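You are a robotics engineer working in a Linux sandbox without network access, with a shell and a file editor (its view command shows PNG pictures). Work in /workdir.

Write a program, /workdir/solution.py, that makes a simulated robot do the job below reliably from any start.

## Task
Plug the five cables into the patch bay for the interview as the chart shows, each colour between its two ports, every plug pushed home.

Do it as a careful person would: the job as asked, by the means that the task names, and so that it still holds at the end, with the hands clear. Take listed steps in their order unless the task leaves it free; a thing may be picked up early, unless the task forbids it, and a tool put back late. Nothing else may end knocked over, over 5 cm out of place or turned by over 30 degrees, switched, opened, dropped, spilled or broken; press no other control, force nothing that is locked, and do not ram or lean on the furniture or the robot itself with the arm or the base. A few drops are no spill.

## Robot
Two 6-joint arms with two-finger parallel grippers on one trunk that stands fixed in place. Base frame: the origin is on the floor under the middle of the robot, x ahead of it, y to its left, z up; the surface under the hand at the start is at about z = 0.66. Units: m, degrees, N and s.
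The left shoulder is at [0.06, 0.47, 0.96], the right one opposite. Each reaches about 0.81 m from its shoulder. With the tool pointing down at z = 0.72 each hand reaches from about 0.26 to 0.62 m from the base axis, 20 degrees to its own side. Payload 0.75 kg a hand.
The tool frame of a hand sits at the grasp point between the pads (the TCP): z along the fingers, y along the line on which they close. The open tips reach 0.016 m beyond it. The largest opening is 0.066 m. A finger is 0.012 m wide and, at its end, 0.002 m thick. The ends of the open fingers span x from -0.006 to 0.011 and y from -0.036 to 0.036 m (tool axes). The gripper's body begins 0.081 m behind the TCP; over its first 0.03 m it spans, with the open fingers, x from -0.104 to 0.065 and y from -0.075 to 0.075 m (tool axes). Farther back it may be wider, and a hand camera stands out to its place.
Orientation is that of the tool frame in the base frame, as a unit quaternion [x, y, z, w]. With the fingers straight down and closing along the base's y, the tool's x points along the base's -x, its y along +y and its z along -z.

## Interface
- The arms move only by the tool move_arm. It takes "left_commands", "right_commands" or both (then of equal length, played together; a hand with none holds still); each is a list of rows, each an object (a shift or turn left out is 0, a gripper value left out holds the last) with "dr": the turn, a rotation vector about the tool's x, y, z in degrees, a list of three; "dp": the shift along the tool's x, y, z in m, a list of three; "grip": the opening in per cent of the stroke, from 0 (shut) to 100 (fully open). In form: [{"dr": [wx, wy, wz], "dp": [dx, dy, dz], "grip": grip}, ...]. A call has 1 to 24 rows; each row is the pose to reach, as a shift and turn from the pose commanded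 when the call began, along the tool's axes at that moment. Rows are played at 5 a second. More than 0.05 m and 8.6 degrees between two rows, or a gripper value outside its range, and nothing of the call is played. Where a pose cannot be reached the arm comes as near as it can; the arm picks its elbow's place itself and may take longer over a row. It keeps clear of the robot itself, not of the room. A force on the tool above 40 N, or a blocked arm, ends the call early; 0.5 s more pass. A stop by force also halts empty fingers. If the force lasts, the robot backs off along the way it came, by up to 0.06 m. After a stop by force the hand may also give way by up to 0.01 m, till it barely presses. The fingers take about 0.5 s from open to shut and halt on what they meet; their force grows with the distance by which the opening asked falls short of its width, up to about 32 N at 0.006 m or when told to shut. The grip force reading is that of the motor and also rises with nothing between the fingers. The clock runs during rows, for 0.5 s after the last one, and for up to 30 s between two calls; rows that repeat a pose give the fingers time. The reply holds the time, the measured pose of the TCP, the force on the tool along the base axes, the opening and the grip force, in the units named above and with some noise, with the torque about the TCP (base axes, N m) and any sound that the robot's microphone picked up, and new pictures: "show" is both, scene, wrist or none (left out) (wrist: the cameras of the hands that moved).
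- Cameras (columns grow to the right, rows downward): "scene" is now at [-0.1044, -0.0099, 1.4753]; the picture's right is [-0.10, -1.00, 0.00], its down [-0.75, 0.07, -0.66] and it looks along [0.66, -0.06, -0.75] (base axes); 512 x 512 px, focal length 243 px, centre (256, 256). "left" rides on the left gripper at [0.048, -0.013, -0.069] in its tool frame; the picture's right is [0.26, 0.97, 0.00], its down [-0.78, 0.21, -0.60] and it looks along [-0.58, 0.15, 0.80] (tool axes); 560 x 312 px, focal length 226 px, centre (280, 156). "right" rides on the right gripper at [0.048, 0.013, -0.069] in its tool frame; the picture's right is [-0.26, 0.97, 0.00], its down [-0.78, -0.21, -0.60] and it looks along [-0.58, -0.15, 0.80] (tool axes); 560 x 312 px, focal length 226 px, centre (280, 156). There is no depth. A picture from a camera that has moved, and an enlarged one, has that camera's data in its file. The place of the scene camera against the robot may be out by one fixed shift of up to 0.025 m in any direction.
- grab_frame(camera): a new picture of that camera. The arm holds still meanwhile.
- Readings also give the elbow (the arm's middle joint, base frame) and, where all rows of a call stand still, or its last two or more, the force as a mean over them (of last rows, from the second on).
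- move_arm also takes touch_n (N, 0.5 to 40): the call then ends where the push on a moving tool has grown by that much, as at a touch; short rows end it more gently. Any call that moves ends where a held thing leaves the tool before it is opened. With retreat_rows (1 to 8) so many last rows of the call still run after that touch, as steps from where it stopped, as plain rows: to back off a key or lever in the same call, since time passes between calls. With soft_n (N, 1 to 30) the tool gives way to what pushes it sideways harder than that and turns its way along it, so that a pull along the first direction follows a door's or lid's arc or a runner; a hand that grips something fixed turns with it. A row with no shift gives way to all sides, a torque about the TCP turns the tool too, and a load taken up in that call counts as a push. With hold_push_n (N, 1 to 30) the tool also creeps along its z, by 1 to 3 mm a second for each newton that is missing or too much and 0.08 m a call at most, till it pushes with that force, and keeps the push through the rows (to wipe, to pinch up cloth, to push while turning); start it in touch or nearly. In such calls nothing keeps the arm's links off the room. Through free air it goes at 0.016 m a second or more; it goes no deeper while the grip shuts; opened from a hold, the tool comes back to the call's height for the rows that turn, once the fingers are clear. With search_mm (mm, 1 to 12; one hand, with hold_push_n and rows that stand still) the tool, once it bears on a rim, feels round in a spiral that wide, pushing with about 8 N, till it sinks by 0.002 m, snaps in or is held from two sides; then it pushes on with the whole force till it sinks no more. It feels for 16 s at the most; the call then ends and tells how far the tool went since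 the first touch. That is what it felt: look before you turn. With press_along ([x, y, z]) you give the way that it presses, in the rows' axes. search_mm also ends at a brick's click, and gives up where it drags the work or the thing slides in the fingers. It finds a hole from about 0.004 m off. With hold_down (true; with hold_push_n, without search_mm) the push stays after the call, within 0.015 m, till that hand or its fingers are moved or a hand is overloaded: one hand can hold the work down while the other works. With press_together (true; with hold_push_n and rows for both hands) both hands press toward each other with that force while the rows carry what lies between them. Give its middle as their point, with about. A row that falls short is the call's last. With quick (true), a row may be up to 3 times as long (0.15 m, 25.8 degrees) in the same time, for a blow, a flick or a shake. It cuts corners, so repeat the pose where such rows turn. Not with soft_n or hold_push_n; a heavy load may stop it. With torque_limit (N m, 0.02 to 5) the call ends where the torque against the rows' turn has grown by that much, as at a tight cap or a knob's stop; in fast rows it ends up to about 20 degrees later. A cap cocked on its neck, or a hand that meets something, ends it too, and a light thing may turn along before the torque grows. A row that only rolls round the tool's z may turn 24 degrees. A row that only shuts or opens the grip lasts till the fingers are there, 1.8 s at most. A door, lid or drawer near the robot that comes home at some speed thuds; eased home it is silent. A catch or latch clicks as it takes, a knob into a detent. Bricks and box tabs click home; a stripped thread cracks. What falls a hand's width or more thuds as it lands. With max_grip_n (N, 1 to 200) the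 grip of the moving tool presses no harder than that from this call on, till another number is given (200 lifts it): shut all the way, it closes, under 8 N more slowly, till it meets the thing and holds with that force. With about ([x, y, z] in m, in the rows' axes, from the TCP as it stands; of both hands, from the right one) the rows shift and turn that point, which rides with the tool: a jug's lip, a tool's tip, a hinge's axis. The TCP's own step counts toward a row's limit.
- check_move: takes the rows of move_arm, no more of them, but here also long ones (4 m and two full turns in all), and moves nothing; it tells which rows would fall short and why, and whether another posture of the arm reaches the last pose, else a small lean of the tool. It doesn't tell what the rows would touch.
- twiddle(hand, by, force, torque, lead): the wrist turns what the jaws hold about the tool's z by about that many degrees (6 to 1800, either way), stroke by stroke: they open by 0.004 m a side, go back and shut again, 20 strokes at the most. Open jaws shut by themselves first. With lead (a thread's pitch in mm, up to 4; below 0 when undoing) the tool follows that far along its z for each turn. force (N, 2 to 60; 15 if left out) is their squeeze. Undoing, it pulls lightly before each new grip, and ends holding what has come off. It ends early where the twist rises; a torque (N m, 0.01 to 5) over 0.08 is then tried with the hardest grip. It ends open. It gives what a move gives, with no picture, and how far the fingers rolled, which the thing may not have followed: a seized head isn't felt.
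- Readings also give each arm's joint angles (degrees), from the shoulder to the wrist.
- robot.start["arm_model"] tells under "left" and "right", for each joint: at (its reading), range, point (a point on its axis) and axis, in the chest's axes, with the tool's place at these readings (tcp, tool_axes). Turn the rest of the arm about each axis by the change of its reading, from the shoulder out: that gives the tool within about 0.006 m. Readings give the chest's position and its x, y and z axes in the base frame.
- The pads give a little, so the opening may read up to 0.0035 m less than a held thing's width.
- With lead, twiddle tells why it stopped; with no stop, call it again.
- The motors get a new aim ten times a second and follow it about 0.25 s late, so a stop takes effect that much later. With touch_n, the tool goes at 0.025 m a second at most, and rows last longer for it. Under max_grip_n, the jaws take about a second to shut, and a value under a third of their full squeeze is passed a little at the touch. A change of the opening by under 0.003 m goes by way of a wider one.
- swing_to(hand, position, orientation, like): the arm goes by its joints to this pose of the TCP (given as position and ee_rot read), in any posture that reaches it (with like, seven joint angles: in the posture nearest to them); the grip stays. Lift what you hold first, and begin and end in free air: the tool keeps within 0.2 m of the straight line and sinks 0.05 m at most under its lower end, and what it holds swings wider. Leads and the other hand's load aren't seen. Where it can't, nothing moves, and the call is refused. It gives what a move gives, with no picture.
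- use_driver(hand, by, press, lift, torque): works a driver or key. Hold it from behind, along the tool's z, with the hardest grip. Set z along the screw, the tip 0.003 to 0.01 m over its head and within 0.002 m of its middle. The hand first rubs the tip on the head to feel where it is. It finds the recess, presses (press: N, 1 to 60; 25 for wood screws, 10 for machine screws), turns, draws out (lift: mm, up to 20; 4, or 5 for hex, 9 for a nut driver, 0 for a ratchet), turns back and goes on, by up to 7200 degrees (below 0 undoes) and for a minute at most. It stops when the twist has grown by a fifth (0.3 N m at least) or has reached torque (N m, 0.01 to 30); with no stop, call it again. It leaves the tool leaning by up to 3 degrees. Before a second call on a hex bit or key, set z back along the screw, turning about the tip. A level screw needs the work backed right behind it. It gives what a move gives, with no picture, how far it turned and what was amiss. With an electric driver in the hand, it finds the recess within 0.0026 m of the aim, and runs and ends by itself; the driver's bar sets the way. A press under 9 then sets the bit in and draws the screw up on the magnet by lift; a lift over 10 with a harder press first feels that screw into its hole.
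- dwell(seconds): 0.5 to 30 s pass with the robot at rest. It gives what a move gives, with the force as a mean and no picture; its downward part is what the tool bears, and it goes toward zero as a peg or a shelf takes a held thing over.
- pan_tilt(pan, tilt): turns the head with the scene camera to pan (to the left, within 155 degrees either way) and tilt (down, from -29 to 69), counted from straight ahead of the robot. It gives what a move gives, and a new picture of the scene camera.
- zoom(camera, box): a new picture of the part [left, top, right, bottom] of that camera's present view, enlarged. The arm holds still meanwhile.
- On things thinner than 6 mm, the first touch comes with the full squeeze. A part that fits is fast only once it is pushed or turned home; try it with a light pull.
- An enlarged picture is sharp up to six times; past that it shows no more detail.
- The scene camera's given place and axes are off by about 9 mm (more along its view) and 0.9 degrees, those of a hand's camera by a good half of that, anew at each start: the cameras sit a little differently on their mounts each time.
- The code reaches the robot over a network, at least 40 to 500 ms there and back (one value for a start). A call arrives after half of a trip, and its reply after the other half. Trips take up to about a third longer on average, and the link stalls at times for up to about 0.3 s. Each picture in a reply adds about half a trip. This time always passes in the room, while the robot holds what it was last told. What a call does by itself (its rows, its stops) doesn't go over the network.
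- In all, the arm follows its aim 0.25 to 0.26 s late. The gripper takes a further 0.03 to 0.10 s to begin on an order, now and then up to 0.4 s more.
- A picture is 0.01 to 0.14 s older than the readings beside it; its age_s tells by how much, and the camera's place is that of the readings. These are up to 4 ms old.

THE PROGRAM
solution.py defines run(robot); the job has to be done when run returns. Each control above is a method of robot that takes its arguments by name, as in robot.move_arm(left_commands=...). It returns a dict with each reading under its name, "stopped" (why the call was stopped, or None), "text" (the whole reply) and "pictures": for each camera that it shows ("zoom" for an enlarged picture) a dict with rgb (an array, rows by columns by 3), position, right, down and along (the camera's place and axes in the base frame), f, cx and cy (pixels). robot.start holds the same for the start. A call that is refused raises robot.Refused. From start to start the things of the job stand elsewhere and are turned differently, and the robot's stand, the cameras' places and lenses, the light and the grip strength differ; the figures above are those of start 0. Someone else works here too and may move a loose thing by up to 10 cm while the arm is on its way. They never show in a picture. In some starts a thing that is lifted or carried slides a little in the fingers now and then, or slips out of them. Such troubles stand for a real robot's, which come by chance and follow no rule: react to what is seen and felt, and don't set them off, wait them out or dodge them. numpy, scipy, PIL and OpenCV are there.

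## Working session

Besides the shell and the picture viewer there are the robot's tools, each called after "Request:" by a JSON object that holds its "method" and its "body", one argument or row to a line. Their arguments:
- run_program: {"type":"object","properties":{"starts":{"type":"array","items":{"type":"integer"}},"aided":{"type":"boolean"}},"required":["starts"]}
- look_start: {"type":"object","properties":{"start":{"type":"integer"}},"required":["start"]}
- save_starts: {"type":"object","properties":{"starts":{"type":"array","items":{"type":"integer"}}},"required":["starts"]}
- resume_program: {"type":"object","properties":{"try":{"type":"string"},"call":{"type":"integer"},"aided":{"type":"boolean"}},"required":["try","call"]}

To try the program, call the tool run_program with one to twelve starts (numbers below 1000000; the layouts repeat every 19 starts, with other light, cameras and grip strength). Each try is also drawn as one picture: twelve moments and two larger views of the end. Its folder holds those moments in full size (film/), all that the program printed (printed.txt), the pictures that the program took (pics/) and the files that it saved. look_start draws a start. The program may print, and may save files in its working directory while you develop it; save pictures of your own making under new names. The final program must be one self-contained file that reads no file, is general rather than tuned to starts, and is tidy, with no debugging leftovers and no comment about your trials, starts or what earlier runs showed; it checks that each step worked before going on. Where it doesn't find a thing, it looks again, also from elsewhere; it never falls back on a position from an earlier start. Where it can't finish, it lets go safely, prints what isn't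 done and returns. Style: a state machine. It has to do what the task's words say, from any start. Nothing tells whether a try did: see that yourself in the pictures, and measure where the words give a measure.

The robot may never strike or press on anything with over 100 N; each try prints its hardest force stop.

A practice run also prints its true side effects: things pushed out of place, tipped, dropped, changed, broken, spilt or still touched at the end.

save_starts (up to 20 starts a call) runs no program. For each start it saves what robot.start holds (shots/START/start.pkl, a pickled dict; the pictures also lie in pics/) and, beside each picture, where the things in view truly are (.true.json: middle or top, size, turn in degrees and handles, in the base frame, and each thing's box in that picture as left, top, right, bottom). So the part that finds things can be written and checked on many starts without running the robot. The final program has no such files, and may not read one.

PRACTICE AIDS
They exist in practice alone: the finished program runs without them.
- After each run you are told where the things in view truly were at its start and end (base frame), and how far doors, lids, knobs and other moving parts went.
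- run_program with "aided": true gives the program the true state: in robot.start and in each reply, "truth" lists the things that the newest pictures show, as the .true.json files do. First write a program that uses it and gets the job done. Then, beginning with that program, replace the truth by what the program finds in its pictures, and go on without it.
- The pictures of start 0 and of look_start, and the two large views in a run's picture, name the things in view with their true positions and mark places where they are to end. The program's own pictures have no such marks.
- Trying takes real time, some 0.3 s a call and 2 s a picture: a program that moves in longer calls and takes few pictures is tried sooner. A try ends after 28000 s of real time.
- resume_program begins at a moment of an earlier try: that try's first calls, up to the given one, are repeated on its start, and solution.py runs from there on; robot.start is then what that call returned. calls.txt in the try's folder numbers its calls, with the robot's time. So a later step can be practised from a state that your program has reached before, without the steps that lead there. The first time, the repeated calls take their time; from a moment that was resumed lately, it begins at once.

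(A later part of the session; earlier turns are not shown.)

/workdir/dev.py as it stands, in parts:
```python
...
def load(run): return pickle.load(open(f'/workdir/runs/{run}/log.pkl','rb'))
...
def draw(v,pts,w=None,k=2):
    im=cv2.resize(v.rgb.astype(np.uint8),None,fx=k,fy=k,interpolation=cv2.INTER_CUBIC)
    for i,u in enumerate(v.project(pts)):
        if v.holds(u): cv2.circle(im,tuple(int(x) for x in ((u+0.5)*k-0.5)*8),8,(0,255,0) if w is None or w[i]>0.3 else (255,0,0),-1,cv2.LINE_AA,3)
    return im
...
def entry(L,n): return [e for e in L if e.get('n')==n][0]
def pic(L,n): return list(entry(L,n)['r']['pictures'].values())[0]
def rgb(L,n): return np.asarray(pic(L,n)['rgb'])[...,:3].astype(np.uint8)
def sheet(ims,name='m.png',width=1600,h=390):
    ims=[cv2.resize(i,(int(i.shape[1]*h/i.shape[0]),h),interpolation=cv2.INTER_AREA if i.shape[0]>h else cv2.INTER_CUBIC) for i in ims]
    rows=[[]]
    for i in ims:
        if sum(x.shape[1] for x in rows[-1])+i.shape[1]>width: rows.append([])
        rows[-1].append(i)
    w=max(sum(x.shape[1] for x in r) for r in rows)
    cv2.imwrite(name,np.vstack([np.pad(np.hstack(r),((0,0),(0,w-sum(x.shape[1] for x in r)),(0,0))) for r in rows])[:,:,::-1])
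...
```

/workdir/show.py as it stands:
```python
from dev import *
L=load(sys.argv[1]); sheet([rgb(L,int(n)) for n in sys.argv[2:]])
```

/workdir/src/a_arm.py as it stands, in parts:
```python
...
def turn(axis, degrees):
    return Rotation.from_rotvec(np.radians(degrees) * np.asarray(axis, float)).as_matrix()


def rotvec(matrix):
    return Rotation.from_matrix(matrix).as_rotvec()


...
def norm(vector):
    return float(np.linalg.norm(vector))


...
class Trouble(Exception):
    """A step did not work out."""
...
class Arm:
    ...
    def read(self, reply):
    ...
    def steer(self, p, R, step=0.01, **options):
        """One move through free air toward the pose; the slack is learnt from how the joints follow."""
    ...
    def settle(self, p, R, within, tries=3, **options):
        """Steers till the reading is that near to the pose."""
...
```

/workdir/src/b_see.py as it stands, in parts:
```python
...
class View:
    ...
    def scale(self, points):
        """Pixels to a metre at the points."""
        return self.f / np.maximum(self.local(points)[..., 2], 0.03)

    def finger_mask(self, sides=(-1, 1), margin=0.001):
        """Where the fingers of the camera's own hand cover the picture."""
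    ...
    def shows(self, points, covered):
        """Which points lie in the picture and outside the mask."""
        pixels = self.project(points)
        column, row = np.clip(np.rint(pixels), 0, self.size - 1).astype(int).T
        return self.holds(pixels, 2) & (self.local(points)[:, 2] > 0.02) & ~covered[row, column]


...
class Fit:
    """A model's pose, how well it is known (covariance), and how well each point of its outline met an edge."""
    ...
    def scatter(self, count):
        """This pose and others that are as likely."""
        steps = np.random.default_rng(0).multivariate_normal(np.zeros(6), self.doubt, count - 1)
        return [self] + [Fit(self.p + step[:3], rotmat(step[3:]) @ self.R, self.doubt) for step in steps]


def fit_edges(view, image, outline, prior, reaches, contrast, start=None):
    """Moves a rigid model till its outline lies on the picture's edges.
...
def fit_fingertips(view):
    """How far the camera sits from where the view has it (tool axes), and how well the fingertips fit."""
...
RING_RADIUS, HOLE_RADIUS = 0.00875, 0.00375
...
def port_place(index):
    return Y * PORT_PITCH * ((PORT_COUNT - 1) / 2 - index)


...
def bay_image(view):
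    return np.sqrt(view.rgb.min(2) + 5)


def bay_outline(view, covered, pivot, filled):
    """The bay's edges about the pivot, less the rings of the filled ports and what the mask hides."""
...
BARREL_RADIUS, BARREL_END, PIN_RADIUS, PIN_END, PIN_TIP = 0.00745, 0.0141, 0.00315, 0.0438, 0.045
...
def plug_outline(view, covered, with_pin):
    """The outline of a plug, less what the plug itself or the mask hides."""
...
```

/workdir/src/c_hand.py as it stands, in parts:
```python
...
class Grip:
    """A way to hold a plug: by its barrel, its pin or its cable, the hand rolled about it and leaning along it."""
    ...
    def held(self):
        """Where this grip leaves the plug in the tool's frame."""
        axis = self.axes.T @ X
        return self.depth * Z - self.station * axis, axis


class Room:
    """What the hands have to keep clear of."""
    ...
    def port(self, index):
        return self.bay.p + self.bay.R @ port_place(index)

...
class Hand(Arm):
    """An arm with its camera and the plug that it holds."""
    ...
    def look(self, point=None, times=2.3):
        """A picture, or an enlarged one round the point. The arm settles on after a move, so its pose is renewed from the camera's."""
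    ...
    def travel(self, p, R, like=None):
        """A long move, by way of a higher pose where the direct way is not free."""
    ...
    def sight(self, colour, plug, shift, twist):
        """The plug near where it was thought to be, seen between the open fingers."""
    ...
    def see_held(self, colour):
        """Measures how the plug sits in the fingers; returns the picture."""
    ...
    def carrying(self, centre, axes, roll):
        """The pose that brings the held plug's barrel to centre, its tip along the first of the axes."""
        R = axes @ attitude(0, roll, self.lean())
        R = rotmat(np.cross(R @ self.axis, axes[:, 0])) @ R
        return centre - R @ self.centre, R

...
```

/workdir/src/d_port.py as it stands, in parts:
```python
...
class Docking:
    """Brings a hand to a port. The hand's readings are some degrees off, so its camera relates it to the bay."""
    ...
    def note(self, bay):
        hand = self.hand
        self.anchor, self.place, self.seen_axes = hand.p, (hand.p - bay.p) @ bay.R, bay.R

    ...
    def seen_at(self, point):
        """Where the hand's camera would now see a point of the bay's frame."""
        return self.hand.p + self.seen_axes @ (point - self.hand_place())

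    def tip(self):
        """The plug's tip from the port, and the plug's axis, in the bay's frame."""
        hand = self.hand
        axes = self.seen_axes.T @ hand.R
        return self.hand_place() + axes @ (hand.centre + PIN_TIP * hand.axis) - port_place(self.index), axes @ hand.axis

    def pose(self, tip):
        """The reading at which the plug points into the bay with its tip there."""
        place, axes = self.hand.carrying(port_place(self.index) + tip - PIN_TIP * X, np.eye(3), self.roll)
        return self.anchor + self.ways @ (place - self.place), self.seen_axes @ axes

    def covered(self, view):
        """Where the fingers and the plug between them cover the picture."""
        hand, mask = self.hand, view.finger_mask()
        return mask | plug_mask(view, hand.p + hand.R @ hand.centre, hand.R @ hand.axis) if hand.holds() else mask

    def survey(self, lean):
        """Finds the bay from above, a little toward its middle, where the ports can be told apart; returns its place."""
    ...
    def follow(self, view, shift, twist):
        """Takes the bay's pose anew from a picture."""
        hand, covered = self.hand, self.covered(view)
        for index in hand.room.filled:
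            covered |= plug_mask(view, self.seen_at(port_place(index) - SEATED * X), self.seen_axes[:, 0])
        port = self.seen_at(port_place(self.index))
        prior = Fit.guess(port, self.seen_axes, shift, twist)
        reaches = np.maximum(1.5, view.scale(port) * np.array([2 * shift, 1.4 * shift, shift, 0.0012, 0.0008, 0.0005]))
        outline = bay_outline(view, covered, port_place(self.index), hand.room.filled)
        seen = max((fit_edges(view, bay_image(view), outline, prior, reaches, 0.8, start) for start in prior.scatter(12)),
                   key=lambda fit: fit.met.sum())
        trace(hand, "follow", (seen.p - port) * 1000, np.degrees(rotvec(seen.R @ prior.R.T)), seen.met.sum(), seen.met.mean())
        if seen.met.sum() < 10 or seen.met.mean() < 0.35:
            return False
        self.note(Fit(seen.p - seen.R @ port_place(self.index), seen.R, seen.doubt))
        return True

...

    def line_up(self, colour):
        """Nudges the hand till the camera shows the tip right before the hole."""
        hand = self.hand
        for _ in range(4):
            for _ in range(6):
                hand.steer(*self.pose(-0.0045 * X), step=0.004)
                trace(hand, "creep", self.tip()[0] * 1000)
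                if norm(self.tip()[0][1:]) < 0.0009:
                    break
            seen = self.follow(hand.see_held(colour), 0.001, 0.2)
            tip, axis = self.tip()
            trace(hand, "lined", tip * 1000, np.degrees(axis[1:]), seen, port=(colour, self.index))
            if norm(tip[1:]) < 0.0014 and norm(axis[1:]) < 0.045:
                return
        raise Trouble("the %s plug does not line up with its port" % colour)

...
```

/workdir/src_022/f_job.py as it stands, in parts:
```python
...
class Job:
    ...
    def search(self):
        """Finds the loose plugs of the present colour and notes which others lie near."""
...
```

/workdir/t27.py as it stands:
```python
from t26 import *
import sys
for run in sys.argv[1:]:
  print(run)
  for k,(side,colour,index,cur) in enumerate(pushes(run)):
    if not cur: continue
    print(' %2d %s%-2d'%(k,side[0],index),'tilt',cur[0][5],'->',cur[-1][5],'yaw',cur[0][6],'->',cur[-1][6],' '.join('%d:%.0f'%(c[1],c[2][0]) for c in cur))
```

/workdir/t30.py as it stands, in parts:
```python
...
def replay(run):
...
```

```bash
cd /workdir; cat > replay.py <<'E'
"""replay(run, upto): runs the run's own program against its log and returns the Job's state just before call upto"""
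import sys,pickle,os,types,io,contextlib
import numpy as np
class Stop(BaseException): pass
class Refused(Exception): pass
class Fake:
    Refused=Refused
    def __init__(s,L,upto): s.start=L[0]['start']; s.calls=[e for e in L if 'n' in e]; s.k=0; s.upto=upto; s.hook=None
    def __getattr__(s,name):
        def call(**k):
            e=s.calls[s.k]
            if e['call']!=name:
                if name=='swing_to': raise Refused('replay')
                raise Stop('diverged at %d'%e['n'])
            if name=='swing_to' and np.abs(np.array(k['position'])-e['args']['position']).max()>0.004: raise Refused('replay')
            if e['n']>=s.upto: raise Stop('reached')
            s.k+=1; return e['r']
        return call
E
cat > t36.py <<'E'
from dev import *
import re
for f in ('c_hand','d_port'): exec(open('/workdir/src/%s.py'%f).read())
class Fake:
    def grab_frame(s,camera): return {'pictures':{camera:s.pic}}
    def zoom(s,camera,box): return {'pictures':{'zoom':s.pic}}
def trace(hand,tag,*v,**k):
    if tag in('follow',): print('   ',tag,*[np.round(x,2) for x in v])
run,side,index,colour,filled=sys.argv[1],sys.argv[2],int(sys.argv[3]),sys.argv[4],eval(sys.argv[5]); ns=[int(n) for n in sys.argv[6:]]
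L=load(run); f=Fake(); f.start=L[0]['start']; room=Room(); h=Hand(f,side,room)
e=[e for e in L if e.get('call')=='grab_frame' and e['args']['camera']==side][0]
h.width=entry(L,e['n']-1)['r'][side+'_grip_width']; f.pic=e['r']['pictures'][side]; h.mount,q=fit_fingertips(h.look())
b=[t for e in L if e.get('n',1e9)<ns[0] for t in e['r'].get('truth',[]) if t['name']=='patch bay'][-1]
R=turn(Z,b['yaw']+90); room.bay=Fit(np.array(b['centre'])+R@[-0.08,0,0.001],R,None); room.filled=set(filled)
h.width=0.0135; h.grip=Grip('barrel',0,32,False); h.centre,h.axis=h.grip.held()
f.pic=pic(L,ns[0]+1); h.look(); h.see_held(colour)
d=Docking(h,index,0); f.pic=pic(L,ns[0]); h.travel=lambda *a:None; d.survey(32)
ims=[]
for n in ns[1:]:
    f.pic=pic(L,n); zoom=entry(L,n)['call']=='zoom'
    v=h.see_held(colour) if zoom else h.look()
    ok=d.follow(v,*((0.001,0.2) if zoom else (0.005,1.2) if n==ns[1] else (0.002,0.4)))
    t=min([t for t in entry(L,n)['r']['truth'] if t['name']==colour+' jack plug'],key=lambda t:norm(np.array(t['centre'])-h.p))
    print(n,ok,'tip',(d.tip()[0]*1000).round(1),'true',((np.array(t['centre'])+0.035*R[:,0]-room.port(index))@R*1000).round(1),'doubt',round(getattr(d,'doubt',0)*1000,1))
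    cov=d.covered(v); pts=bay_outline(v,cov,port_place(index),room.filled)(d.seen_at(port_place(index)),d.seen_axes)[0]
    im=draw(v,pts,k=2).astype(float); im[cv2.resize(cov.astype(np.uint8),None,fx=2,fy=2)>0]+=[40,0,0]; ims.append(im.clip(0,255).astype(np.uint8))
sheet(ims,h=440)
E
python t36.py 024_start36 left 1 purple '[2,3,4,5,6,7,8,9,10]' 728 731 734 735 738
```

```text
    follow [-4.15  0.25 -1.93] [0.14 0.07 0.06] 12.23 0.76
731 True tip [-33.6   4.7  26.5] true [-35.    8.4  29. ] doubt 0
    follow [-1.59  0.1  -0.92] [-0.12 -0.    0.01] 16.25 0.49
734 True tip [-17.6   2.9  -1.7] true [-20.    7.7  -1. ] doubt 0
    follow [-0.04  0.4   0.21] [ 0.01 -0.   -0.  ] 8.25 0.33
735 False tip [-17.6   2.9  -1.4] true [-20.    7.7  -1. ] doubt 0
    follow [ 0.05 -0.01  0.18] [ 0.01 -0.   -0.  ] 6.94 0.3
738 False tip [-4.6 -0.2 -0.2] true [-5.9  3.9  1. ] doubt 0
```

View /workdir/m.png

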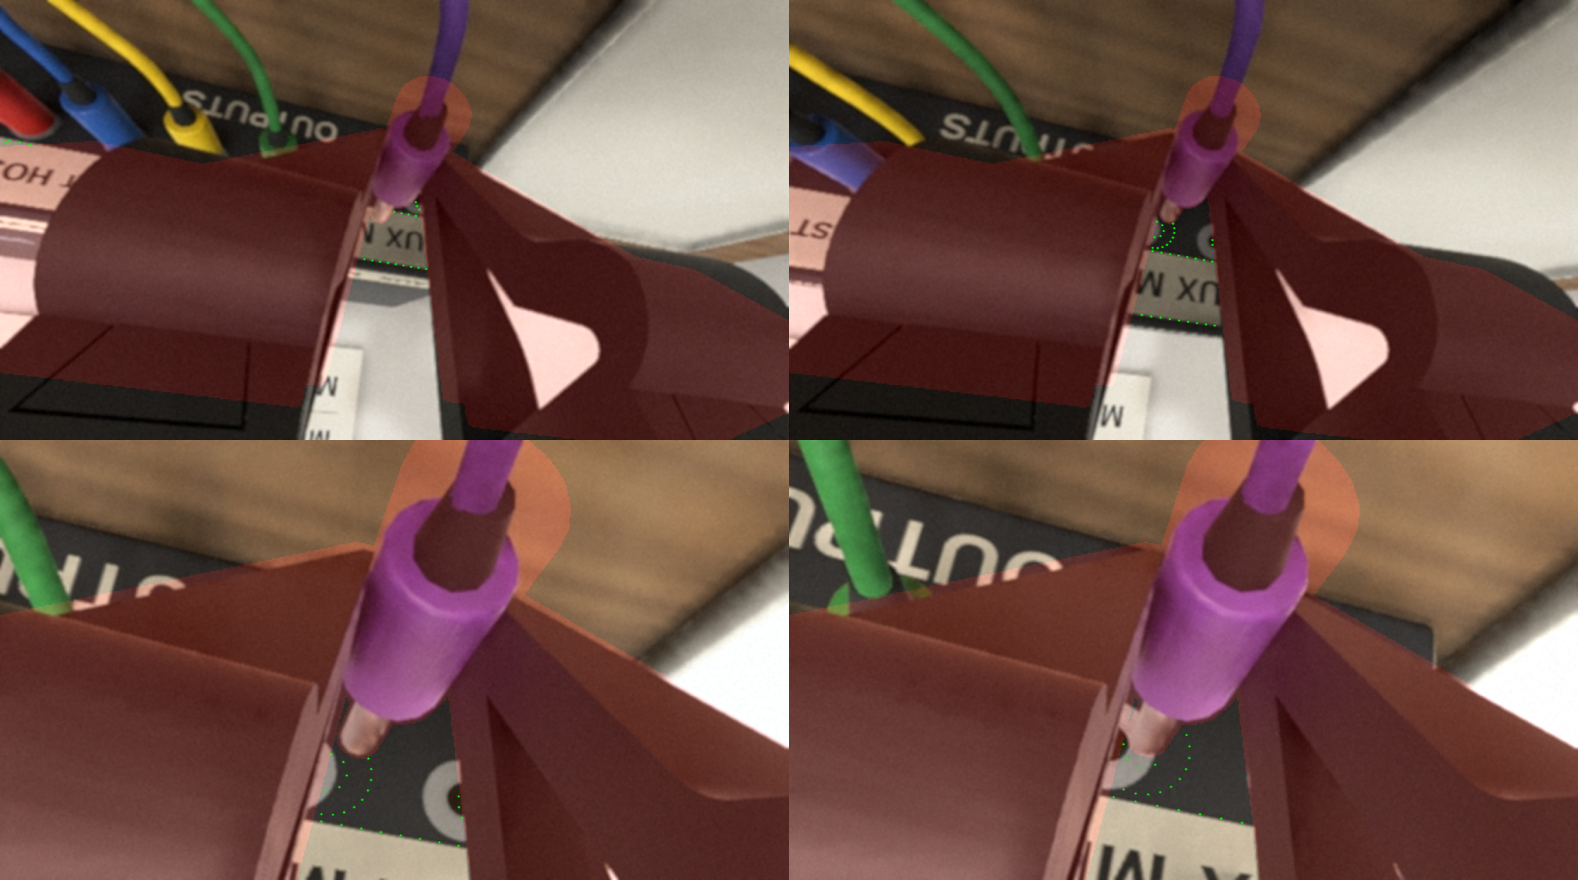

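```bash
cd /workdir; cat > mkdock.py <<'E'
from dev import *
import re,os
out=[]
for run in sys.argv[1:]:
    L=load(run); st=L[0]['start']; cal={}
    for side in ('left','right'):
        e=[e for e in L if e.get('call')=='grab_frame' and e['args']['camera']==side][0]
        cal[side]=(entry(L,e['n']-1)['r'][side+'_grip_width'],e['r']['pictures'][side])
    filled=set(); state=None; cur=None
    for e in L:
        if 'n' in e:
            E=e
            if cur and e['args'].get('camera')==cur['side'] and state in('approach',): cur['pics'].append((e['n'],e['call'],list(e['r']['pictures'].values())[0],e['r']['truth']))
            continue
        s=e.get('trace','')
        m=re.search(r'=== (\w+)',s)
        if m:
            state=m.group(1)
            if state=='inspect': filled=set()
            if state!='approach' and cur: out.append(cur); cur=None
        m=re.search(r' gap (\d+) \w+ \[.*\] (\S+) (\S+)',s)
        if m and float(m.group(2))>25: filled.add(int(m.group(1)))
        m=re.search(r' route (\w+) (\d+)',s)
        if m: colour,index=m.group(1),int(m.group(2))
        m=re.search(r'([lr]) held \[(.*?)\] (\S+)',s)
        if m: held=(np.array(m.group(2).split(),float)/1000,float(m.group(3)))
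        m=re.search(r'#(\d+) ([lr]) bay ',s)
        if m and state=='approach':
            side={'l':'left','r':'right'}[m.group(2)]
            bay=[t for x in L if x.get('n',1e9)<=E['n'] for t in x['r'].get('truth',[]) if t['name']=='patch bay'][-1]
            cur=dict(run=run,start=st,cal=cal[side],side=side,colour=colour,index=index,filled=set(filled),bay=bay,held=held,pics=[(E['n'],E['call'],E['r']['pictures'][side],E['r']['truth'])])
pickle.dump(out,open('dockset.pkl','wb')); print(len(out),[len(c['pics']) for c in out][:20])
E
python mkdock.py 023_start6 023_start12 024_start33 024_start36 024_start37 024_start38
python - <<'E'
p='/workdir/src/d_port.py'; s=open(p).read()
old=s[s.index("        reaches = np.maximum(1.5, view.scale(port)"):s.index("    def line_up")]
new='''        reaches = np.maximum(1.5, view.scale(port) * np.r_[min(2 * shift, 0.005), np.geomspace(min(1.4 * shift, 0.0035), 0.0005, 5)])
        outline = bay_outline(view, covered, port_place(self.index), hand.room.filled)
        fits = [fit_edges(view, bay_image(view), outline, prior, reaches, 0.8, start) for start in prior.scatter(6 + int(6000 * shift))]
        seen = max(fits, key=lambda fit: np.sum(1.5 * fit.met - 0.5))
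        trace(hand, "follow", (seen.p - port) * 1000, np.degrees(rotvec(seen.R @ prior.R.T)), seen.met.sum(), seen.met.mean())
        if seen.met.sum() < 8 or seen.met.mean() < 0.45:
            return False
        self.note(Fit(seen.p - seen.R @ port_place(self.index), seen.R, seen.doubt))
        return True

    def window(self, view):
        """The place for the tip, a little before the port, from which the camera sees its ring between the fingers."""
        hand, covered = self.hand, self.covered(view)
        ring = np.array([turn(X, degrees) @ Y for degrees in range(0, 360, 15)]) * (RING_RADIUS + 0.003)

        def merit(tip):
            place, axes = hand.carrying(tip - PIN_TIP * X, np.eye(3), self.roll)
            return view.shows(hand.p + (ring - place) @ axes @ hand.R.T, covered).mean() - 15 * norm(tip[1:])

        return max((np.array([-18, y, z]) / 1000 for y in range(-14, 15, 2) for z in range(-10, 11, 2)), key=merit)

    def come_down(self):
        hand = self.hand
        hand.travel(*self.pose(np.array([-0.03, 0, 0.05])), hand.q)
        self.follow(hand.look(), 0.005, 1.2)

    def find_port(self, colour):
        """Looks at the port from close by, till it shows where it is thought to be."""
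        hand = self.hand
        tip = self.window(hand.look())
        for _ in range(4):
            hand.settle(*self.pose(tip), 0.002, 3, step=0.012)
            view, before = hand.see_held(colour), self.tip()[0]
            if self.follow(view, 0.004, 0.4) and norm((self.tip()[0] - before)[1:]) < 0.004:
                hand.steer(*self.pose(-0.01 * X), step=0.004)
                return
        raise Trouble("the %s camera does not find the port" % hand.side)

'''
s=s.replace(old,new); open(p,'w').write(s)
E
cat > t37.py <<'E'
from dev import *
for f in ('c_hand','d_port'): exec(open('/workdir/src/%s.py'%f).read())
class Fake:
    def grab_frame(s,camera): return {'pictures':{camera:s.pic}}
    def zoom(s,camera,box): return {'pictures':{'zoom':s.pic}}
last={}
def trace(hand,tag,*v,**k): last[tag]=v
S=pickle.load(open('dockset.pkl','rb')); rng=np.random.default_rng(1); allerr=[]
for c in S[int(sys.argv[1])::int(sys.argv[2])]:
    if len(c['pics'])<5: continue
    f=Fake(); f.start=c['start']; room=Room(); h=Hand(f,c['side'],room); h.width,f.pic=c['cal']; h.mount,q=fit_fingertips(h.look())
    b=c['bay']; R=turn(Z,b['yaw']+90); room.bay=Fit(np.array(b['centre'])+R@[-0.08,0,0.001],R,None); room.filled=c['filled']
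    h.width=0.0135; h.grip=Grip('barrel',0,c['held'][1],False); h.centre,h.axis=h.grip.held(); h.centre=c['held'][0]
    P=c['pics']; f.pic=P[1][2]; h.look(); h.see_held(c['colour'])
    d=Docking(h,c['index'],0); f.pic=P[0][2]; h.travel=lambda *a:None
    try: d.survey(32)
    except Trouble: continue
    f.pic=P[2][2]; ok1=d.follow(h.look(),0.005,1.2); f1=last['follow'][2:]
    f.pic=P[4][2]; v=h.see_held(c['colour']); b4=d.tip()[0]; ok2=d.follow(v,0.004,0.4); f2=last['follow'][2:]; ref=d.tip()[0]; state=(d.anchor,d.place,d.seen_axes)
    t=min([t for t in P[4][3] if t['name']==c['colour']+' jack plug'],key=lambda t:norm(np.array(t['centre'])-h.p))
    true=(np.array(t['centre'])+0.035*R[:,0]-room.port(c['index']))@R
    errs=[]
    for k in range(4):
        d.anchor,d.place,d.seen_axes=state[0],state[1]+rng.normal(size=3)*[0.002,0.004,0.002],state[2]
        ok=d.follow(v,0.004,0.4); errs.append('%.1f'%(norm((d.tip()[0]-ref)[1:])*1000) if ok else 'x')
    print(c['run'][4:],c['side'][0],c['index'],int(ok1),'%.0f/%.2f'%f1,int(ok2),'%.0f/%.2f'%f2,'moved',((ref-b4)*1000).round().astype(int),'err',((ref-true)*1000).round().astype(int),*errs,'win',(d.window(v)*1000).astype(int)[1:],flush=True)
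E
(python t37.py 0 2 > /tmp/a.txt 2>&1 & python t37.py 1 2 > /tmp/b.txt 2>&1; wait); sort /tmp/a.txt /tmp/b.txt
```

```text
71 [5, 5, 5, 5, 5, 5, 5, 5, 5, 5, 5, 5, 2, 5, 5, 5, 2, 5, 5, 5]
start12 l 1 1 22/0.80 1 16/0.74 moved [1 4 1] err [3 0 1] 0.0 0.2 0.1 0.4 win [-6 -8]
start12 l 1 1 24/0.92 1 18/0.71 moved [1 3 1] err [ 3  2 -2] 0.2 0.3 0.3 0.2 win [ -6 -10]
start12 l 1 1 25/0.94 1 17/0.89 moved [ 1 -1  1] err [ 2  2 -1] 0.6 x 0.1 0.1 win [-12  -8]
start12 l 1 1 25/0.94 1 27/0.89 moved [-1 -1  1] err [0 1 0] 0.1 0.0 0.1 0.0 win [-6 -4]
start12 l 1 1 34/0.99 1 24/0.87 moved [-3  2  1] err [0 1 0] 0.0 0.1 0.0 0.0 win [-10  -8]
start12 l 1 1 35/0.99 1 23/0.88 moved [-2  2  1] err [0 1 0] 0.0 0.1 0.0 0.0 win [-4 -8]
start12 l 2 1 82/0.87 1 23/0.88 moved [0 1 0] err [-2 -1 -1] 0.1 0.0 0.0 0.0 win [-6 -8]
start12 l 3 1 195/0.87 1 24/0.87 moved [0 0 0] err [-1  0  0] 0.0 0.0 0.0 0.0 win [-4  0]
start12 r 10 1 55/0.89 1 26/0.87 moved [0 0 1] err [ 0  1 -1] 0.0 0.0 0.0 0.0 win [ 4 -4]
start12 r 10 1 56/0.90 1 23/0.85 moved [2 0 1] err [-2  0 -1] 0.1 x 0.0 0.0 win [ 4 -4]
start12 r 4 1 293/0.85 1 29/0.85 moved [0 0 0] err [-1 -1  1] 0.0 0.0 0.0 0.0 win [  4 -10]
start12 r 5 1 275/0.84 1 32/0.87 moved [-1  0  0] err [-1 -1 -1] 0.0 0.0 0.0 0.0 win [  2 -10]
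start12 r 6 1 206/0.83 1 27/0.88 moved [-1  0  0] err [-1 -1  0] 0.0 0.0 0.0 0.0 win [ 4 -4]
start12 r 7 1 189/0.84 1 27/0.89 moved [-2  0  0] err [-2 -1  0] 0.0 0.0 0.0 0.0 win [  6 -10]
start12 r 8 1 138/0.85 1 27/0.88 moved [0 1 1] err [0 0 0] 0.0 0.0 0.0 0.0 win [ 4 -4]
start12 r 9 1 219/0.83 1 28/0.89 moved [-1 -1  0] err [ 0 -1  0] 0.0 0.0 0.0 0.0 win [  4 -10]
start33 l 2 1 12/0.70 1 18/0.98 moved [2 4 0] err [2 1 0] 0.1 0.2 0.1 0.1 win [-12  -6]
start33 r 1 1 36/0.93 1 19/0.95 moved [-1  0  0] err [1 1 0] 0.1 0.1 0.1 0.1 win [12 -6]
start33 r 10 1 74/0.84 1 17/0.96 moved [ 1  0 -1] err [0 1 0] x 0.3 0.1 0.5 win [12 -8]
start33 r 3 1 271/0.88 1 19/0.92 moved [-1  0  0] err [-2  0  1] 0.0 0.0 0.1 0.1 win [14 -6]
start33 r 4 1 245/0.86 1 19/0.91 moved [0 0 0] err [0 0 0] 0.1 0.1 0.2 0.0 win [14 -6]
start33 r 5 1 210/0.87 1 24/0.82 moved [ 1  0 -1] err [1 0 0] 0.1 0.1 0.2 0.2 win [14 -6]
start33 r 6 1 147/0.87 1 20/0.94 moved [ 0  1 -1] err [0 0 1] 0.1 0.6 0.0 0.0 win [14 -6]
start33 r 7 1 96/0.89 1 18/0.92 moved [0 1 0] err [0 0 0] x 0.5 0.1 0.4 win [14 -4]
start33 r 8 1 39/0.93 1 16/0.96 moved [1 0 0] err [-1  0  0] 0.3 1.0 0.0 0.1 win [12  2]
start33 r 9 1 176/0.88 1 19/0.93 moved [0 1 0] err [ 0 -1  0] 0.1 0.0 0.5 0.5 win [14 -6]
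start36 l 1 1 13/0.86 1 21/0.91 moved [-2  7  1] err [-3  2  1] 0.1 0.1 0.0 0.2 win [-10  -8]
start36 l 1 1 14/0.79 0 6/0.60 moved [0 0 0] err [ 0 -4 -2] x x x x win [-10  -8]
start36 l 1 1 16/0.85 1 24/0.83 moved [-3  0  2] err [-2  2  0] 0.0 0.0 0.1 0.1 win [-10  -8]
start36 l 1 1 33/0.75 1 24/0.72 moved [-1 -1  1] err [-1  1  1] 0.2 0.1 0.1 0.1 win [-14   0]
start36 l 2 1 21/0.83 1 20/0.85 moved [-2 -1  1] err [-1  1 -1] 0.2 0.1 0.1 1.2 win [-12  -6]
start36 r 10 1 59/0.83 1 25/0.92 moved [0 3 1] err [-2  2  1] 0.2 0.0 0.0 0.2 win [  8 -10]
start36 r 3 1 292/0.93 1 26/0.95 moved [-1  1  0] err [0 0 0] 0.1 0.1 0.0 0.1 win [ 8 -8]
start36 r 4 1 258/0.92 1 25/0.95 moved [-2  1 -1] err [0 1 0] 0.1 0.1 0.1 0.1 win [ 8 -8]
start36 r 5 1 198/0.90 1 30/0.85 moved [-2  0 -1] err [-1  1  0] 0.2 0.1 0.1 0.0 win [ 8 -8]
start36 r 6 1 143/0.91 1 27/0.94 moved [-3  1 -1] err [-1  1  0] 0.1 0.2 0.2 0.1 win [ 8 -8]
start36 r 7 1 72/0.95 1 26/0.92 moved [-3  0 -1] err [-1  0  0] 0.1 0.1 0.0 0.0 win [ 8 -8]
start36 r 8 1 32/0.96 1 27/0.92 moved [-2  1 -1] err [-1  1  0] 0.1 0.1 0.1 0.0 win [8 2]
start36 r 9 1 152/0.90 1 26/0.94 moved [-3  0 -3] err [-1  1  0] 0.2 0.0 0.0 0.0 win [ 8 -8]
start37 l 1 1 28/0.77 1 21/0.87 moved [-2  3  1] err [-1 -1  0] 0.1 0.0 0.1 0.0 win [-12  -6]
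start37 l 2 1 38/0.98 1 19/0.89 moved [0 1 0] err [-1  0 -1] 0.0 0.1 0.3 0.2 win [-10  -8]
start37 l 3 1 155/0.86 1 22/0.86 moved [-1  0  1] err [-2  0  0] 0.1 0.1 0.1 0.0 win [-10  -6]
start37 l 4 1 126/0.84 1 16/0.83 moved [-1  1  1] err [-2 -1  1] 0.2 0.2 0.4 0.3 win [-14  -2]
start37 l 5 1 115/0.88 1 41/0.85 moved [0 1 1] err [0 1 0] 0.0 0.0 0.0 0.0 win [-10  -8]
start37 r 10 1 52/0.79 1 25/0.93 moved [ 0 -1  1] err [ 1 -1  2] 0.1 0.2 0.0 0.1 win [  6 -10]
start37 r 6 1 204/0.92 1 24/0.92 moved [ 0 -1  1] err [ 0 -1  0] 0.0 0.0 0.1 0.1 win [ 6 -8]
start37 r 7 1 130/0.92 1 25/0.89 moved [ 0 -1  1] err [-1  0  1] 0.0 0.0 0.1 0.1 win [ 8 -8]
start37 r 8 1 144/0.96 1 24/0.94 moved [ 0 -1  1] err [ 0 -1  1] 0.1 0.0 0.1 0.0 win [  6 -10]
start37 r 9 1 199/0.92 1 28/0.92 moved [ 0 -1  1] err [ 1 -1  1] 0.1 0.0 0.0 0.0 win [  4 -10]
start38 l 2 1 113/0.97 1 12/0.98 moved [0 1 0] err [1 1 0] 0.2 0.5 0.3 0.0 win [-14  -8]
start38 r 1 1 26/0.88 1 17/0.79 moved [-3  0  1] err [ 1  1 -1] 0.5 0.2 x 0.5 win [12 -6]
start38 r 10 1 54/0.72 1 15/0.81 moved [-1 -1  0] err [-3  2 -2] 0.8 0.3 0.7 0.5 win [12 -8]
start38 r 3 1 229/0.77 1 19/0.74 moved [-2  1  1] err [-4  0 -1] 0.0 0.2 0.2 x win [12 -6]
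start38 r 4 1 225/0.79 1 20/0.82 moved [-2  1  0] err [-2  1  1] 0.3 0.4 0.4 0.2 win [ 10 -10]
start38 r 5 1 178/0.79 1 27/0.79 moved [-1  1  0] err [-1  0  0] 0.2 0.0 0.0 0.1 win [10 -8]
start38 r 6 1 101/0.73 1 18/0.82 moved [0 1 0] err [-1  0  0] 0.2 0.3 0.3 x win [10 -8]
start38 r 7 1 80/0.81 1 23/0.84 moved [-2  3  1] err [-2  1  0] 0.2 0.3 0.2 0.0 win [10 -8]
start38 r 8 1 38/0.86 1 22/0.80 moved [-2  1  2] err [-3  1 -1] 0.0 0.1 x 0.1 win [10 -2]
start38 r 9 1 150/0.79 1 22/0.84 moved [1 2 1] err [-1  0  0] 0.0 0.2 0.1 0.1 win [10 -8]
start6 l 3 1 144/0.89 1 26/0.90 moved [0 1 1] err [-1  0  0] 0.0 0.1 0.0 0.0 win [-6 -4]
start6 l 4 1 225/0.88 1 26/0.92 moved [0 0 1] err [0 0 1] 0.0 0.0 0.0 0.0 win [-6 -8]
start6 l 5 1 143/0.90 1 27/0.88 moved [0 1 1] err [ 0  1 -1] 0.1 0.1 0.0 0.0 win [-6 -4]
start6 r 1 1 39/0.85 1 10/0.98 moved [-1  0  1] err [-1  1  0] 0.0 0.5 0.0 0.2 win [14 -6]
start6 r 10 1 74/0.79 1 15/0.83 moved [0 2 1] err [-2  1 -1] 0.0 0.4 0.3 0.1 win [ 14 -10]
start6 r 2 1 46/0.80 1 14/0.96 moved [-4 -2  1] err [-1 -1  0] 0.1 0.1 0.1 0.1 win [14 -4]
start6 r 6 1 144/0.79 1 16/0.87 moved [-2  0 -1] err [-1  0  1] 0.3 0.1 0.4 0.4 win [14 -4]
start6 r 7 1 98/0.77 1 20/0.88 moved [-2  0 -1] err [-1  1 -1] 0.3 0.1 0.4 0.2 win [14 -4]
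start6 r 8 1 146/0.81 1 15/0.89 moved [2 1 1] err [-1  0  0] 0.3 0.5 0.4 0.4 win [ 12 -10]
start6 r 9 1 175/0.80 1 14/0.95 moved [-2 -1 -1] err [-1  0  0] 0.2 0.7 0.5 0.1 win [14 -4]
```

```bash
cd /workdir; for r in runs/024_*; do echo -n "$r: "; grep ' push .*snap' $r/printed.txt | awk '{printf "%s ", $5}'; echo; done; python t27.py 024_start32 | cut -c1-170; grep -h ' gap ' runs/024_*/printed.txt | sed 's/\[ */[/' | awk '{g=substr($7,2); if (g>2.4 || g<-1.5) print $1,$5,$6,g,$(NF-1),$NF}' | head -20; grep -h -B3 "fingers' way" runs/024_*/printed.txt | cut -c1-150
```

```text
runs/024_start32: 10 10 12 12 10 10 10 10 8 10 
runs/024_start33: 12 10 12 10 12 10 8 10 8 12 
runs/024_start35: 10 8 10 10 8 8 8 10 8 10 
runs/024_start36: 10 8 10 10 10 8 8 10 6 10 
runs/024_start37: 10 10 12 10 12 10 10 12 10 10 
runs/024_start38: 10 10 10 10 10 10 8 8 8 12 
024_start32
  0 l3  tilt 0 -> -1 yaw 0.0 -> -1.0 0:1 0:2 1:7 1:9 1:12 1:14 1:16 4:17 6:19 6:19 8:25 8:25 10:29
  1 r9  tilt -1 -> 0 yaw 2.0 -> 1.0 0:-0 0:1 0:2 1:5 1:9 1:10 3:12 3:15 3:16 4:16 6:19 6:19 8:25 8:26 8:27 8:28 10:35
  2 l4  tilt 0 -> -1 yaw 1.0 -> 1.0 0:0 0:1 1:3 1:7 1:10 1:13 1:14 1:16 4:18 4:18 6:19 6:19 8:21 8:21 10:27 10:27 12:31
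  3 r6  tilt -1 -> 0 yaw 1.0 -> 1.0 0:0 0:2 0:3 1:7 1:9 1:10 3:13 3:15 4:16 6:18 6:18 8:19 8:19 10:25 10:26 12:30
  4 l5  tilt 0 -> -1 yaw 1.0 -> 0.0 0:0 0:1 1:6 1:9 1:10 1:13 1:16 4:17 6:19 6:19 8:22 8:22 10:30
  5 r7  tilt -1 -> -1 yaw -9.0 -> -51.0 0:0 0:2 0:3 1:7 1:10 1:11 1:12 3:14 3:16 4:17 6:19 6:19 8:21 8:21 10:28 10:29 10:31
  6 r8  tilt -1 -> 0 yaw 2.0 -> 2.0 0:1 0:2 0:4 0:6 0:8 0:8 1:10 1:11 1:12 3:14 3:16 4:16 6:18 6:18 8:25 8:25 10:31
  7 l2  tilt -1 -> -1 yaw 3.0 -> 3.0 0:0 0:2 0:4 0:6 0:8 0:10 0:11 0:12 1:13 1:13 3:16 4:18 4:18 6:20 6:20 8:22 8:22 10:31 10:32 10:34
  8 r10 tilt -2 -> -1 yaw 2.0 -> 3.0 0:1 0:4 0:7 0:10 0:12 0:12 1:15 1:18 4:18 4:18 6:22 6:22 8:28 8:30
  9 l1  tilt -1 -> -2 yaw 0.0 -> -2.0 0:1 0:3 0:6 0:8 0:10 0:11 1:12 3:14 3:17 4:18 6:20 6:20 8:25 8:25 10:34
1163 2 green 9.3 52.7 0.8541
1216 2 green 3.1 69.21 1
1244 2 green 3.7 64.72 1
120 #102 l sight [-1.5 0.3 0.2] [0.2 -0.3 -5.1] 47.62 0.6205 1 | true-seen [4.1 -0.2 11.0]
121 #103 l settle [1.7 1.1 6.4] [-0.012 0.432 0.539]
122 #104 l settle [1.7 1.2 6.1] [-0.346 0.506 0.821]
Setback in pick: something is in the fingers' way to the yellow plug
--
227 #192 l sight [-0.552 -0.337 -0.023] [0.3 -1.9 5.9] 53.91 0.6795 1 | true-seen [-3.4 0.6 5.9]
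228 #193 l settle [0.2 -2.0 5.3] [0.108 -0.011 0.310]
230 #194 l settle [0.2 -2.1 5.3] [-0.135 -0.461 0.304]
Setback in pick: something is in the fingers' way to the blue plug
--
251 #211 l sight [-0.732 -0.405 0.484] [0.4 -1.0 5.8] 49.44 0.5857 1 | true-seen [-3.3 0.6 5.8]
253 #212 l settle [1.3 -2.1 5.4] [-0.039 -0.506 -0.155]
254 #213 l settle [1.5 -2.2 5.3] [-0.268 -0.501 -0.163]
Setback in pick: something is in the fingers' way to the blue plug
--
698 #507 r settle [2.6 0.5 1.7] [-0.116 -0.507 0.237]
698 #508 r sight [-0.094 -0.552 -0.281] [0.101 0.125 0.115] 55.74 0.8026 1 | true-seen [-0.3 3.0 1.0]
700 #509 r stop stopped in row 1 (right hand): the force on the tool changed by as much as was asked; the commanded pose now l
Setback in pick: something is in the fingers' way to the green plug
```

```bash
cd /workdir; awk '$1>=98 && $1<=150 || $1>=210 && $1<=280' runs/024_start36/printed.txt | grep -e sight -e gripped -e route -e Setback -e spot | cut -c1-160; python show.py 024_start36 99 102 189 192
```

```text
108 #93 l route yellow 9 pin -12 -20 right -4.061 [0.482 0.140 0.669] [0.797 0.604 -0.020] [23.2 57.3 66.0 28.5 60.1 43.1]
114 #96 l spot [[-6.0 21.5 -4.4]] [2.259]
116 #98 l sight [-4.4 -6.0 -8.8] [-0.501 0.548 0.808] 39.38 0.4973 1 | true-seen [2.8 -0.6 13.5]
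118 #100 l sight [-0.1 -0.6 4.2] [1.3 -1.1 -5.9] 48.04 0.5996 1 | true-seen [2.6 0.1 10.3]
120 #102 l sight [-1.5 0.3 0.2] [0.2 -0.3 -5.1] 47.62 0.6205 1 | true-seen [4.1 -0.2 11.0]
129 #111 l route yellow 9 pin -24 5 right -3.992 [0.485 0.140 0.667] [0.798 0.602 -0.024] [32.1 43.4 97.4 18.6 15.8 53.6]
134 #114 l spot [[1.3 7.5 -9.3]] [2.563]
136 #116 l sight [-14.3 2.7 9.2] [0.241 -0.332 0.983] 34.62 0.5174 1 | true-seen [3.0 4.1 4.3]
138 #118 l sight [-0.4 -1.5 0.4] [0.104 -0.180 -0.255] 47.43 0.6685 1 | true-seen [3.4 5.6 4.0]
139 #120 l sight [0.155 -0.276 -0.021] [-0.053 0.098 0.246] 57.24 0.7525 1 | true-seen [3.2 5.8 4.0]
142 #123 l gripped 0.005 [-2.8 1.8 5.4] [1.6 1.8 0.1]
213 #183 l route blue 4 pin 0 5 right -15.14 [0.498 0.266 0.668] [0.998 0.041 -0.052] [23.4 49.6 78.3 -0.4 50.1 26.0]
222 #186 l spot [[4.1 16.9 -6.1] [2.1 -24.6 -7.8]] [2.535 2.551]
224 #188 l sight [-7.6 -3.1 3.2] [-0.4 0.0 -5.1] 46.55 0.7067 1 | true-seen [-4.8 0.4 7.9]
225 #190 l sight [-0.9 0.4 1.1] [-0.009 0.677 -0.266] 45.95 0.6211 1 | true-seen [-3.9 -0.1 6.9]
227 #192 l sight [-0.552 -0.337 -0.023] [0.3 -1.9 5.9] 53.91 0.6795 1 | true-seen [-3.4 0.6 5.9]
236 #201 l route blue 4 pin 0 5 right -13.54 [0.499 0.226 0.668] [0.998 0.028 -0.050] [27.5 52.5 72.2 -0.7 53.1 29.5]
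245 #204 l spot [[3.9 16.0 -4.9] [7.3 59.2 -8.9]] [2.543 1.508]
247 #206 l sight [-8.0 -2.7 2.8] [-0.4 0.5 -6.5] 50.06 0.7339 1 | true-seen [-4.6 1.0 7.6]
249 #208 l sight [-0.640 0.823 0.368] [0.004 0.869 -0.220] 45.98 0.5909 1 | true-seen [-4.0 -0.0 7.3]
251 #211 l sight [-0.732 -0.405 0.484] [0.4 -1.0 5.8] 49.44 0.5857 1 | true-seen [-3.3 0.6 5.8]
260 #220 l route blue 4 pin 0 15 right -14.59 [0.499 0.266 0.668] [0.998 0.037 -0.055] [25.8 44.5 90.5 -8.8 34.6 34.7]
269 #223 l spot [[4.3 -30.8 -6.9] [11.0 11.8 -11.4]] [2.56 2.595]
271 #225 l sight [-14.6 -1.6 10.9] [-0.0 -0.7 1.0] 49.89 0.616 1 | true-seen [-5.0 4.3 4.6]
272 #227 l sight [-0.274 -0.910 0.609] [-0.1 -1.3 2.6] 59.68 0.6185 1 | true-seen [-4.7 5.5 3.5]
274 #229 l sight [-0.7 -1.3 1.1] [0.006 -0.108 -0.413] 61.44 0.6595 1 | true-seen [-4.0 6.8 2.5]
277 #231 l gripped 0.005 [0.200 -0.300 0.700] [0.1 -1.8 3.0]Traceback (most recent call last):
  File "/workdir/show.py", line 2, in <module>
    L=load(sys.argv[1]); sheet([rgb(L,int(n)) for n in sys.argv[2:]])
                                ~~~^^^^^^^^^^
  File "/workdir/dev.py", line 29, in rgb
    def rgb(L,n): return np.asarray(pic(L,n)['rgb'])[...,:3].astype(np.uint8)
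                                    ~~~^^^^^
  File "/workdir/dev.py", line 28, in pic
    def pic(L,n): return list(entry(L,n)['r']['pictures'].values())[0]
                         ~~~~~~~~~~~~~~~~~~~~~~~~~~~~~~~~~~~~~~~~~~^^^
IndexError: list index out of range
```

View /workdir/m.png

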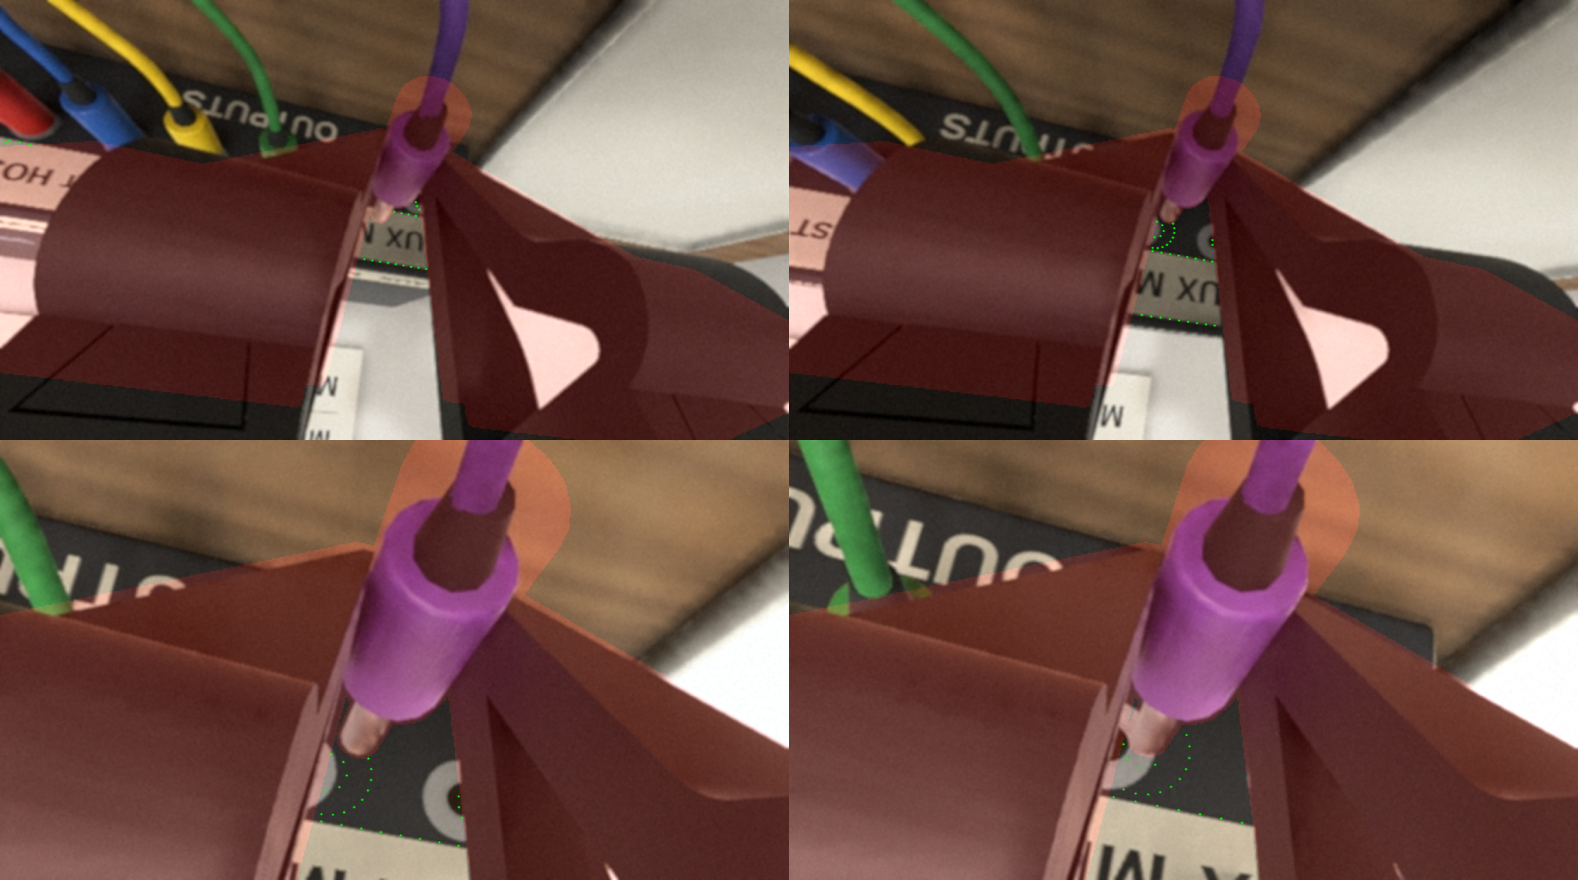

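```bash
cd /workdir; cat > t38.py <<'E'
from dev import *
for f in ('c_hand','d_port'): exec(open('/workdir/src/%s.py'%f).read())
class Fake:
    def grab_frame(s,camera): return {'pictures':{camera:s.pic}}
    def zoom(s,camera,box): return {'pictures':{'zoom':s.pic}}
last={}
def trace(hand,tag,*v,**k): last[tag]=v
L=load('024_start36'); side='left'; f=Fake(); f.start=L[0]['start']; room=Room(); h=Hand(f,side,room)
e=[e for e in L if e.get('call')=='grab_frame' and e['args']['camera']==side][0]
h.width=entry(L,e['n']-1)['r'][side+'_grip_width']; f.pic=e['r']['pictures'][side]; v=h.look(); h.mount,q=fit_fingertips(v)
ims=[cv2.resize(v.rgb[40:200,220:440].astype(np.uint8),None,fx=3,fy=3)]
v=h.look(); ims[0]=cv2.resize(np.where(v.finger_mask(margin=0)[...,None],v.rgb+[60,0,0],v.rgb).clip(0,255)[60:200,220:440].astype(np.uint8),None,fx=3,fy=3,interpolation=cv2.INTER_NEAREST)
for n,col,yaw in ((102,'yellow',37),(192,'blue',0),(229,'blue',0)):
    f.pic=pic(L,n); h.width=0.018; h.look()
    t=min([t for t in entry(L,n)['r']['truth'] if t['name']==col+' jack plug'],key=lambda t:norm(np.array(t['centre'])-h.p))
    R=turn(Z,yaw); s=h.sight(col,Fit(np.array(t['centre'])-0.01*R[:,0]-[0,0,0.004],R,None),0.006,3)
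    v=h.look(); ims.append(draw(v,plug_outline(v,v.finger_mask(),True)(s.p,s.R)[0],k=2)); print(n,t['tilt'],np.degrees(s.R[:,0]),(s.p+0.033*s.R[:,0]-h.p)@h.R*1000)
sheet(ims,h=420)
E
python t38.py
```

```text
102 86 [48.3297 30.5548 -3.6678] [-0.5612  1.4802 22.9587]
192 90 [57.1695 -3.7857  0.3532] [ 0.3085 -0.0915 12.7493]
229 90 [57.0625 -4.8703  1.7208] [-0.5834 -2.1209 14.7031]
```

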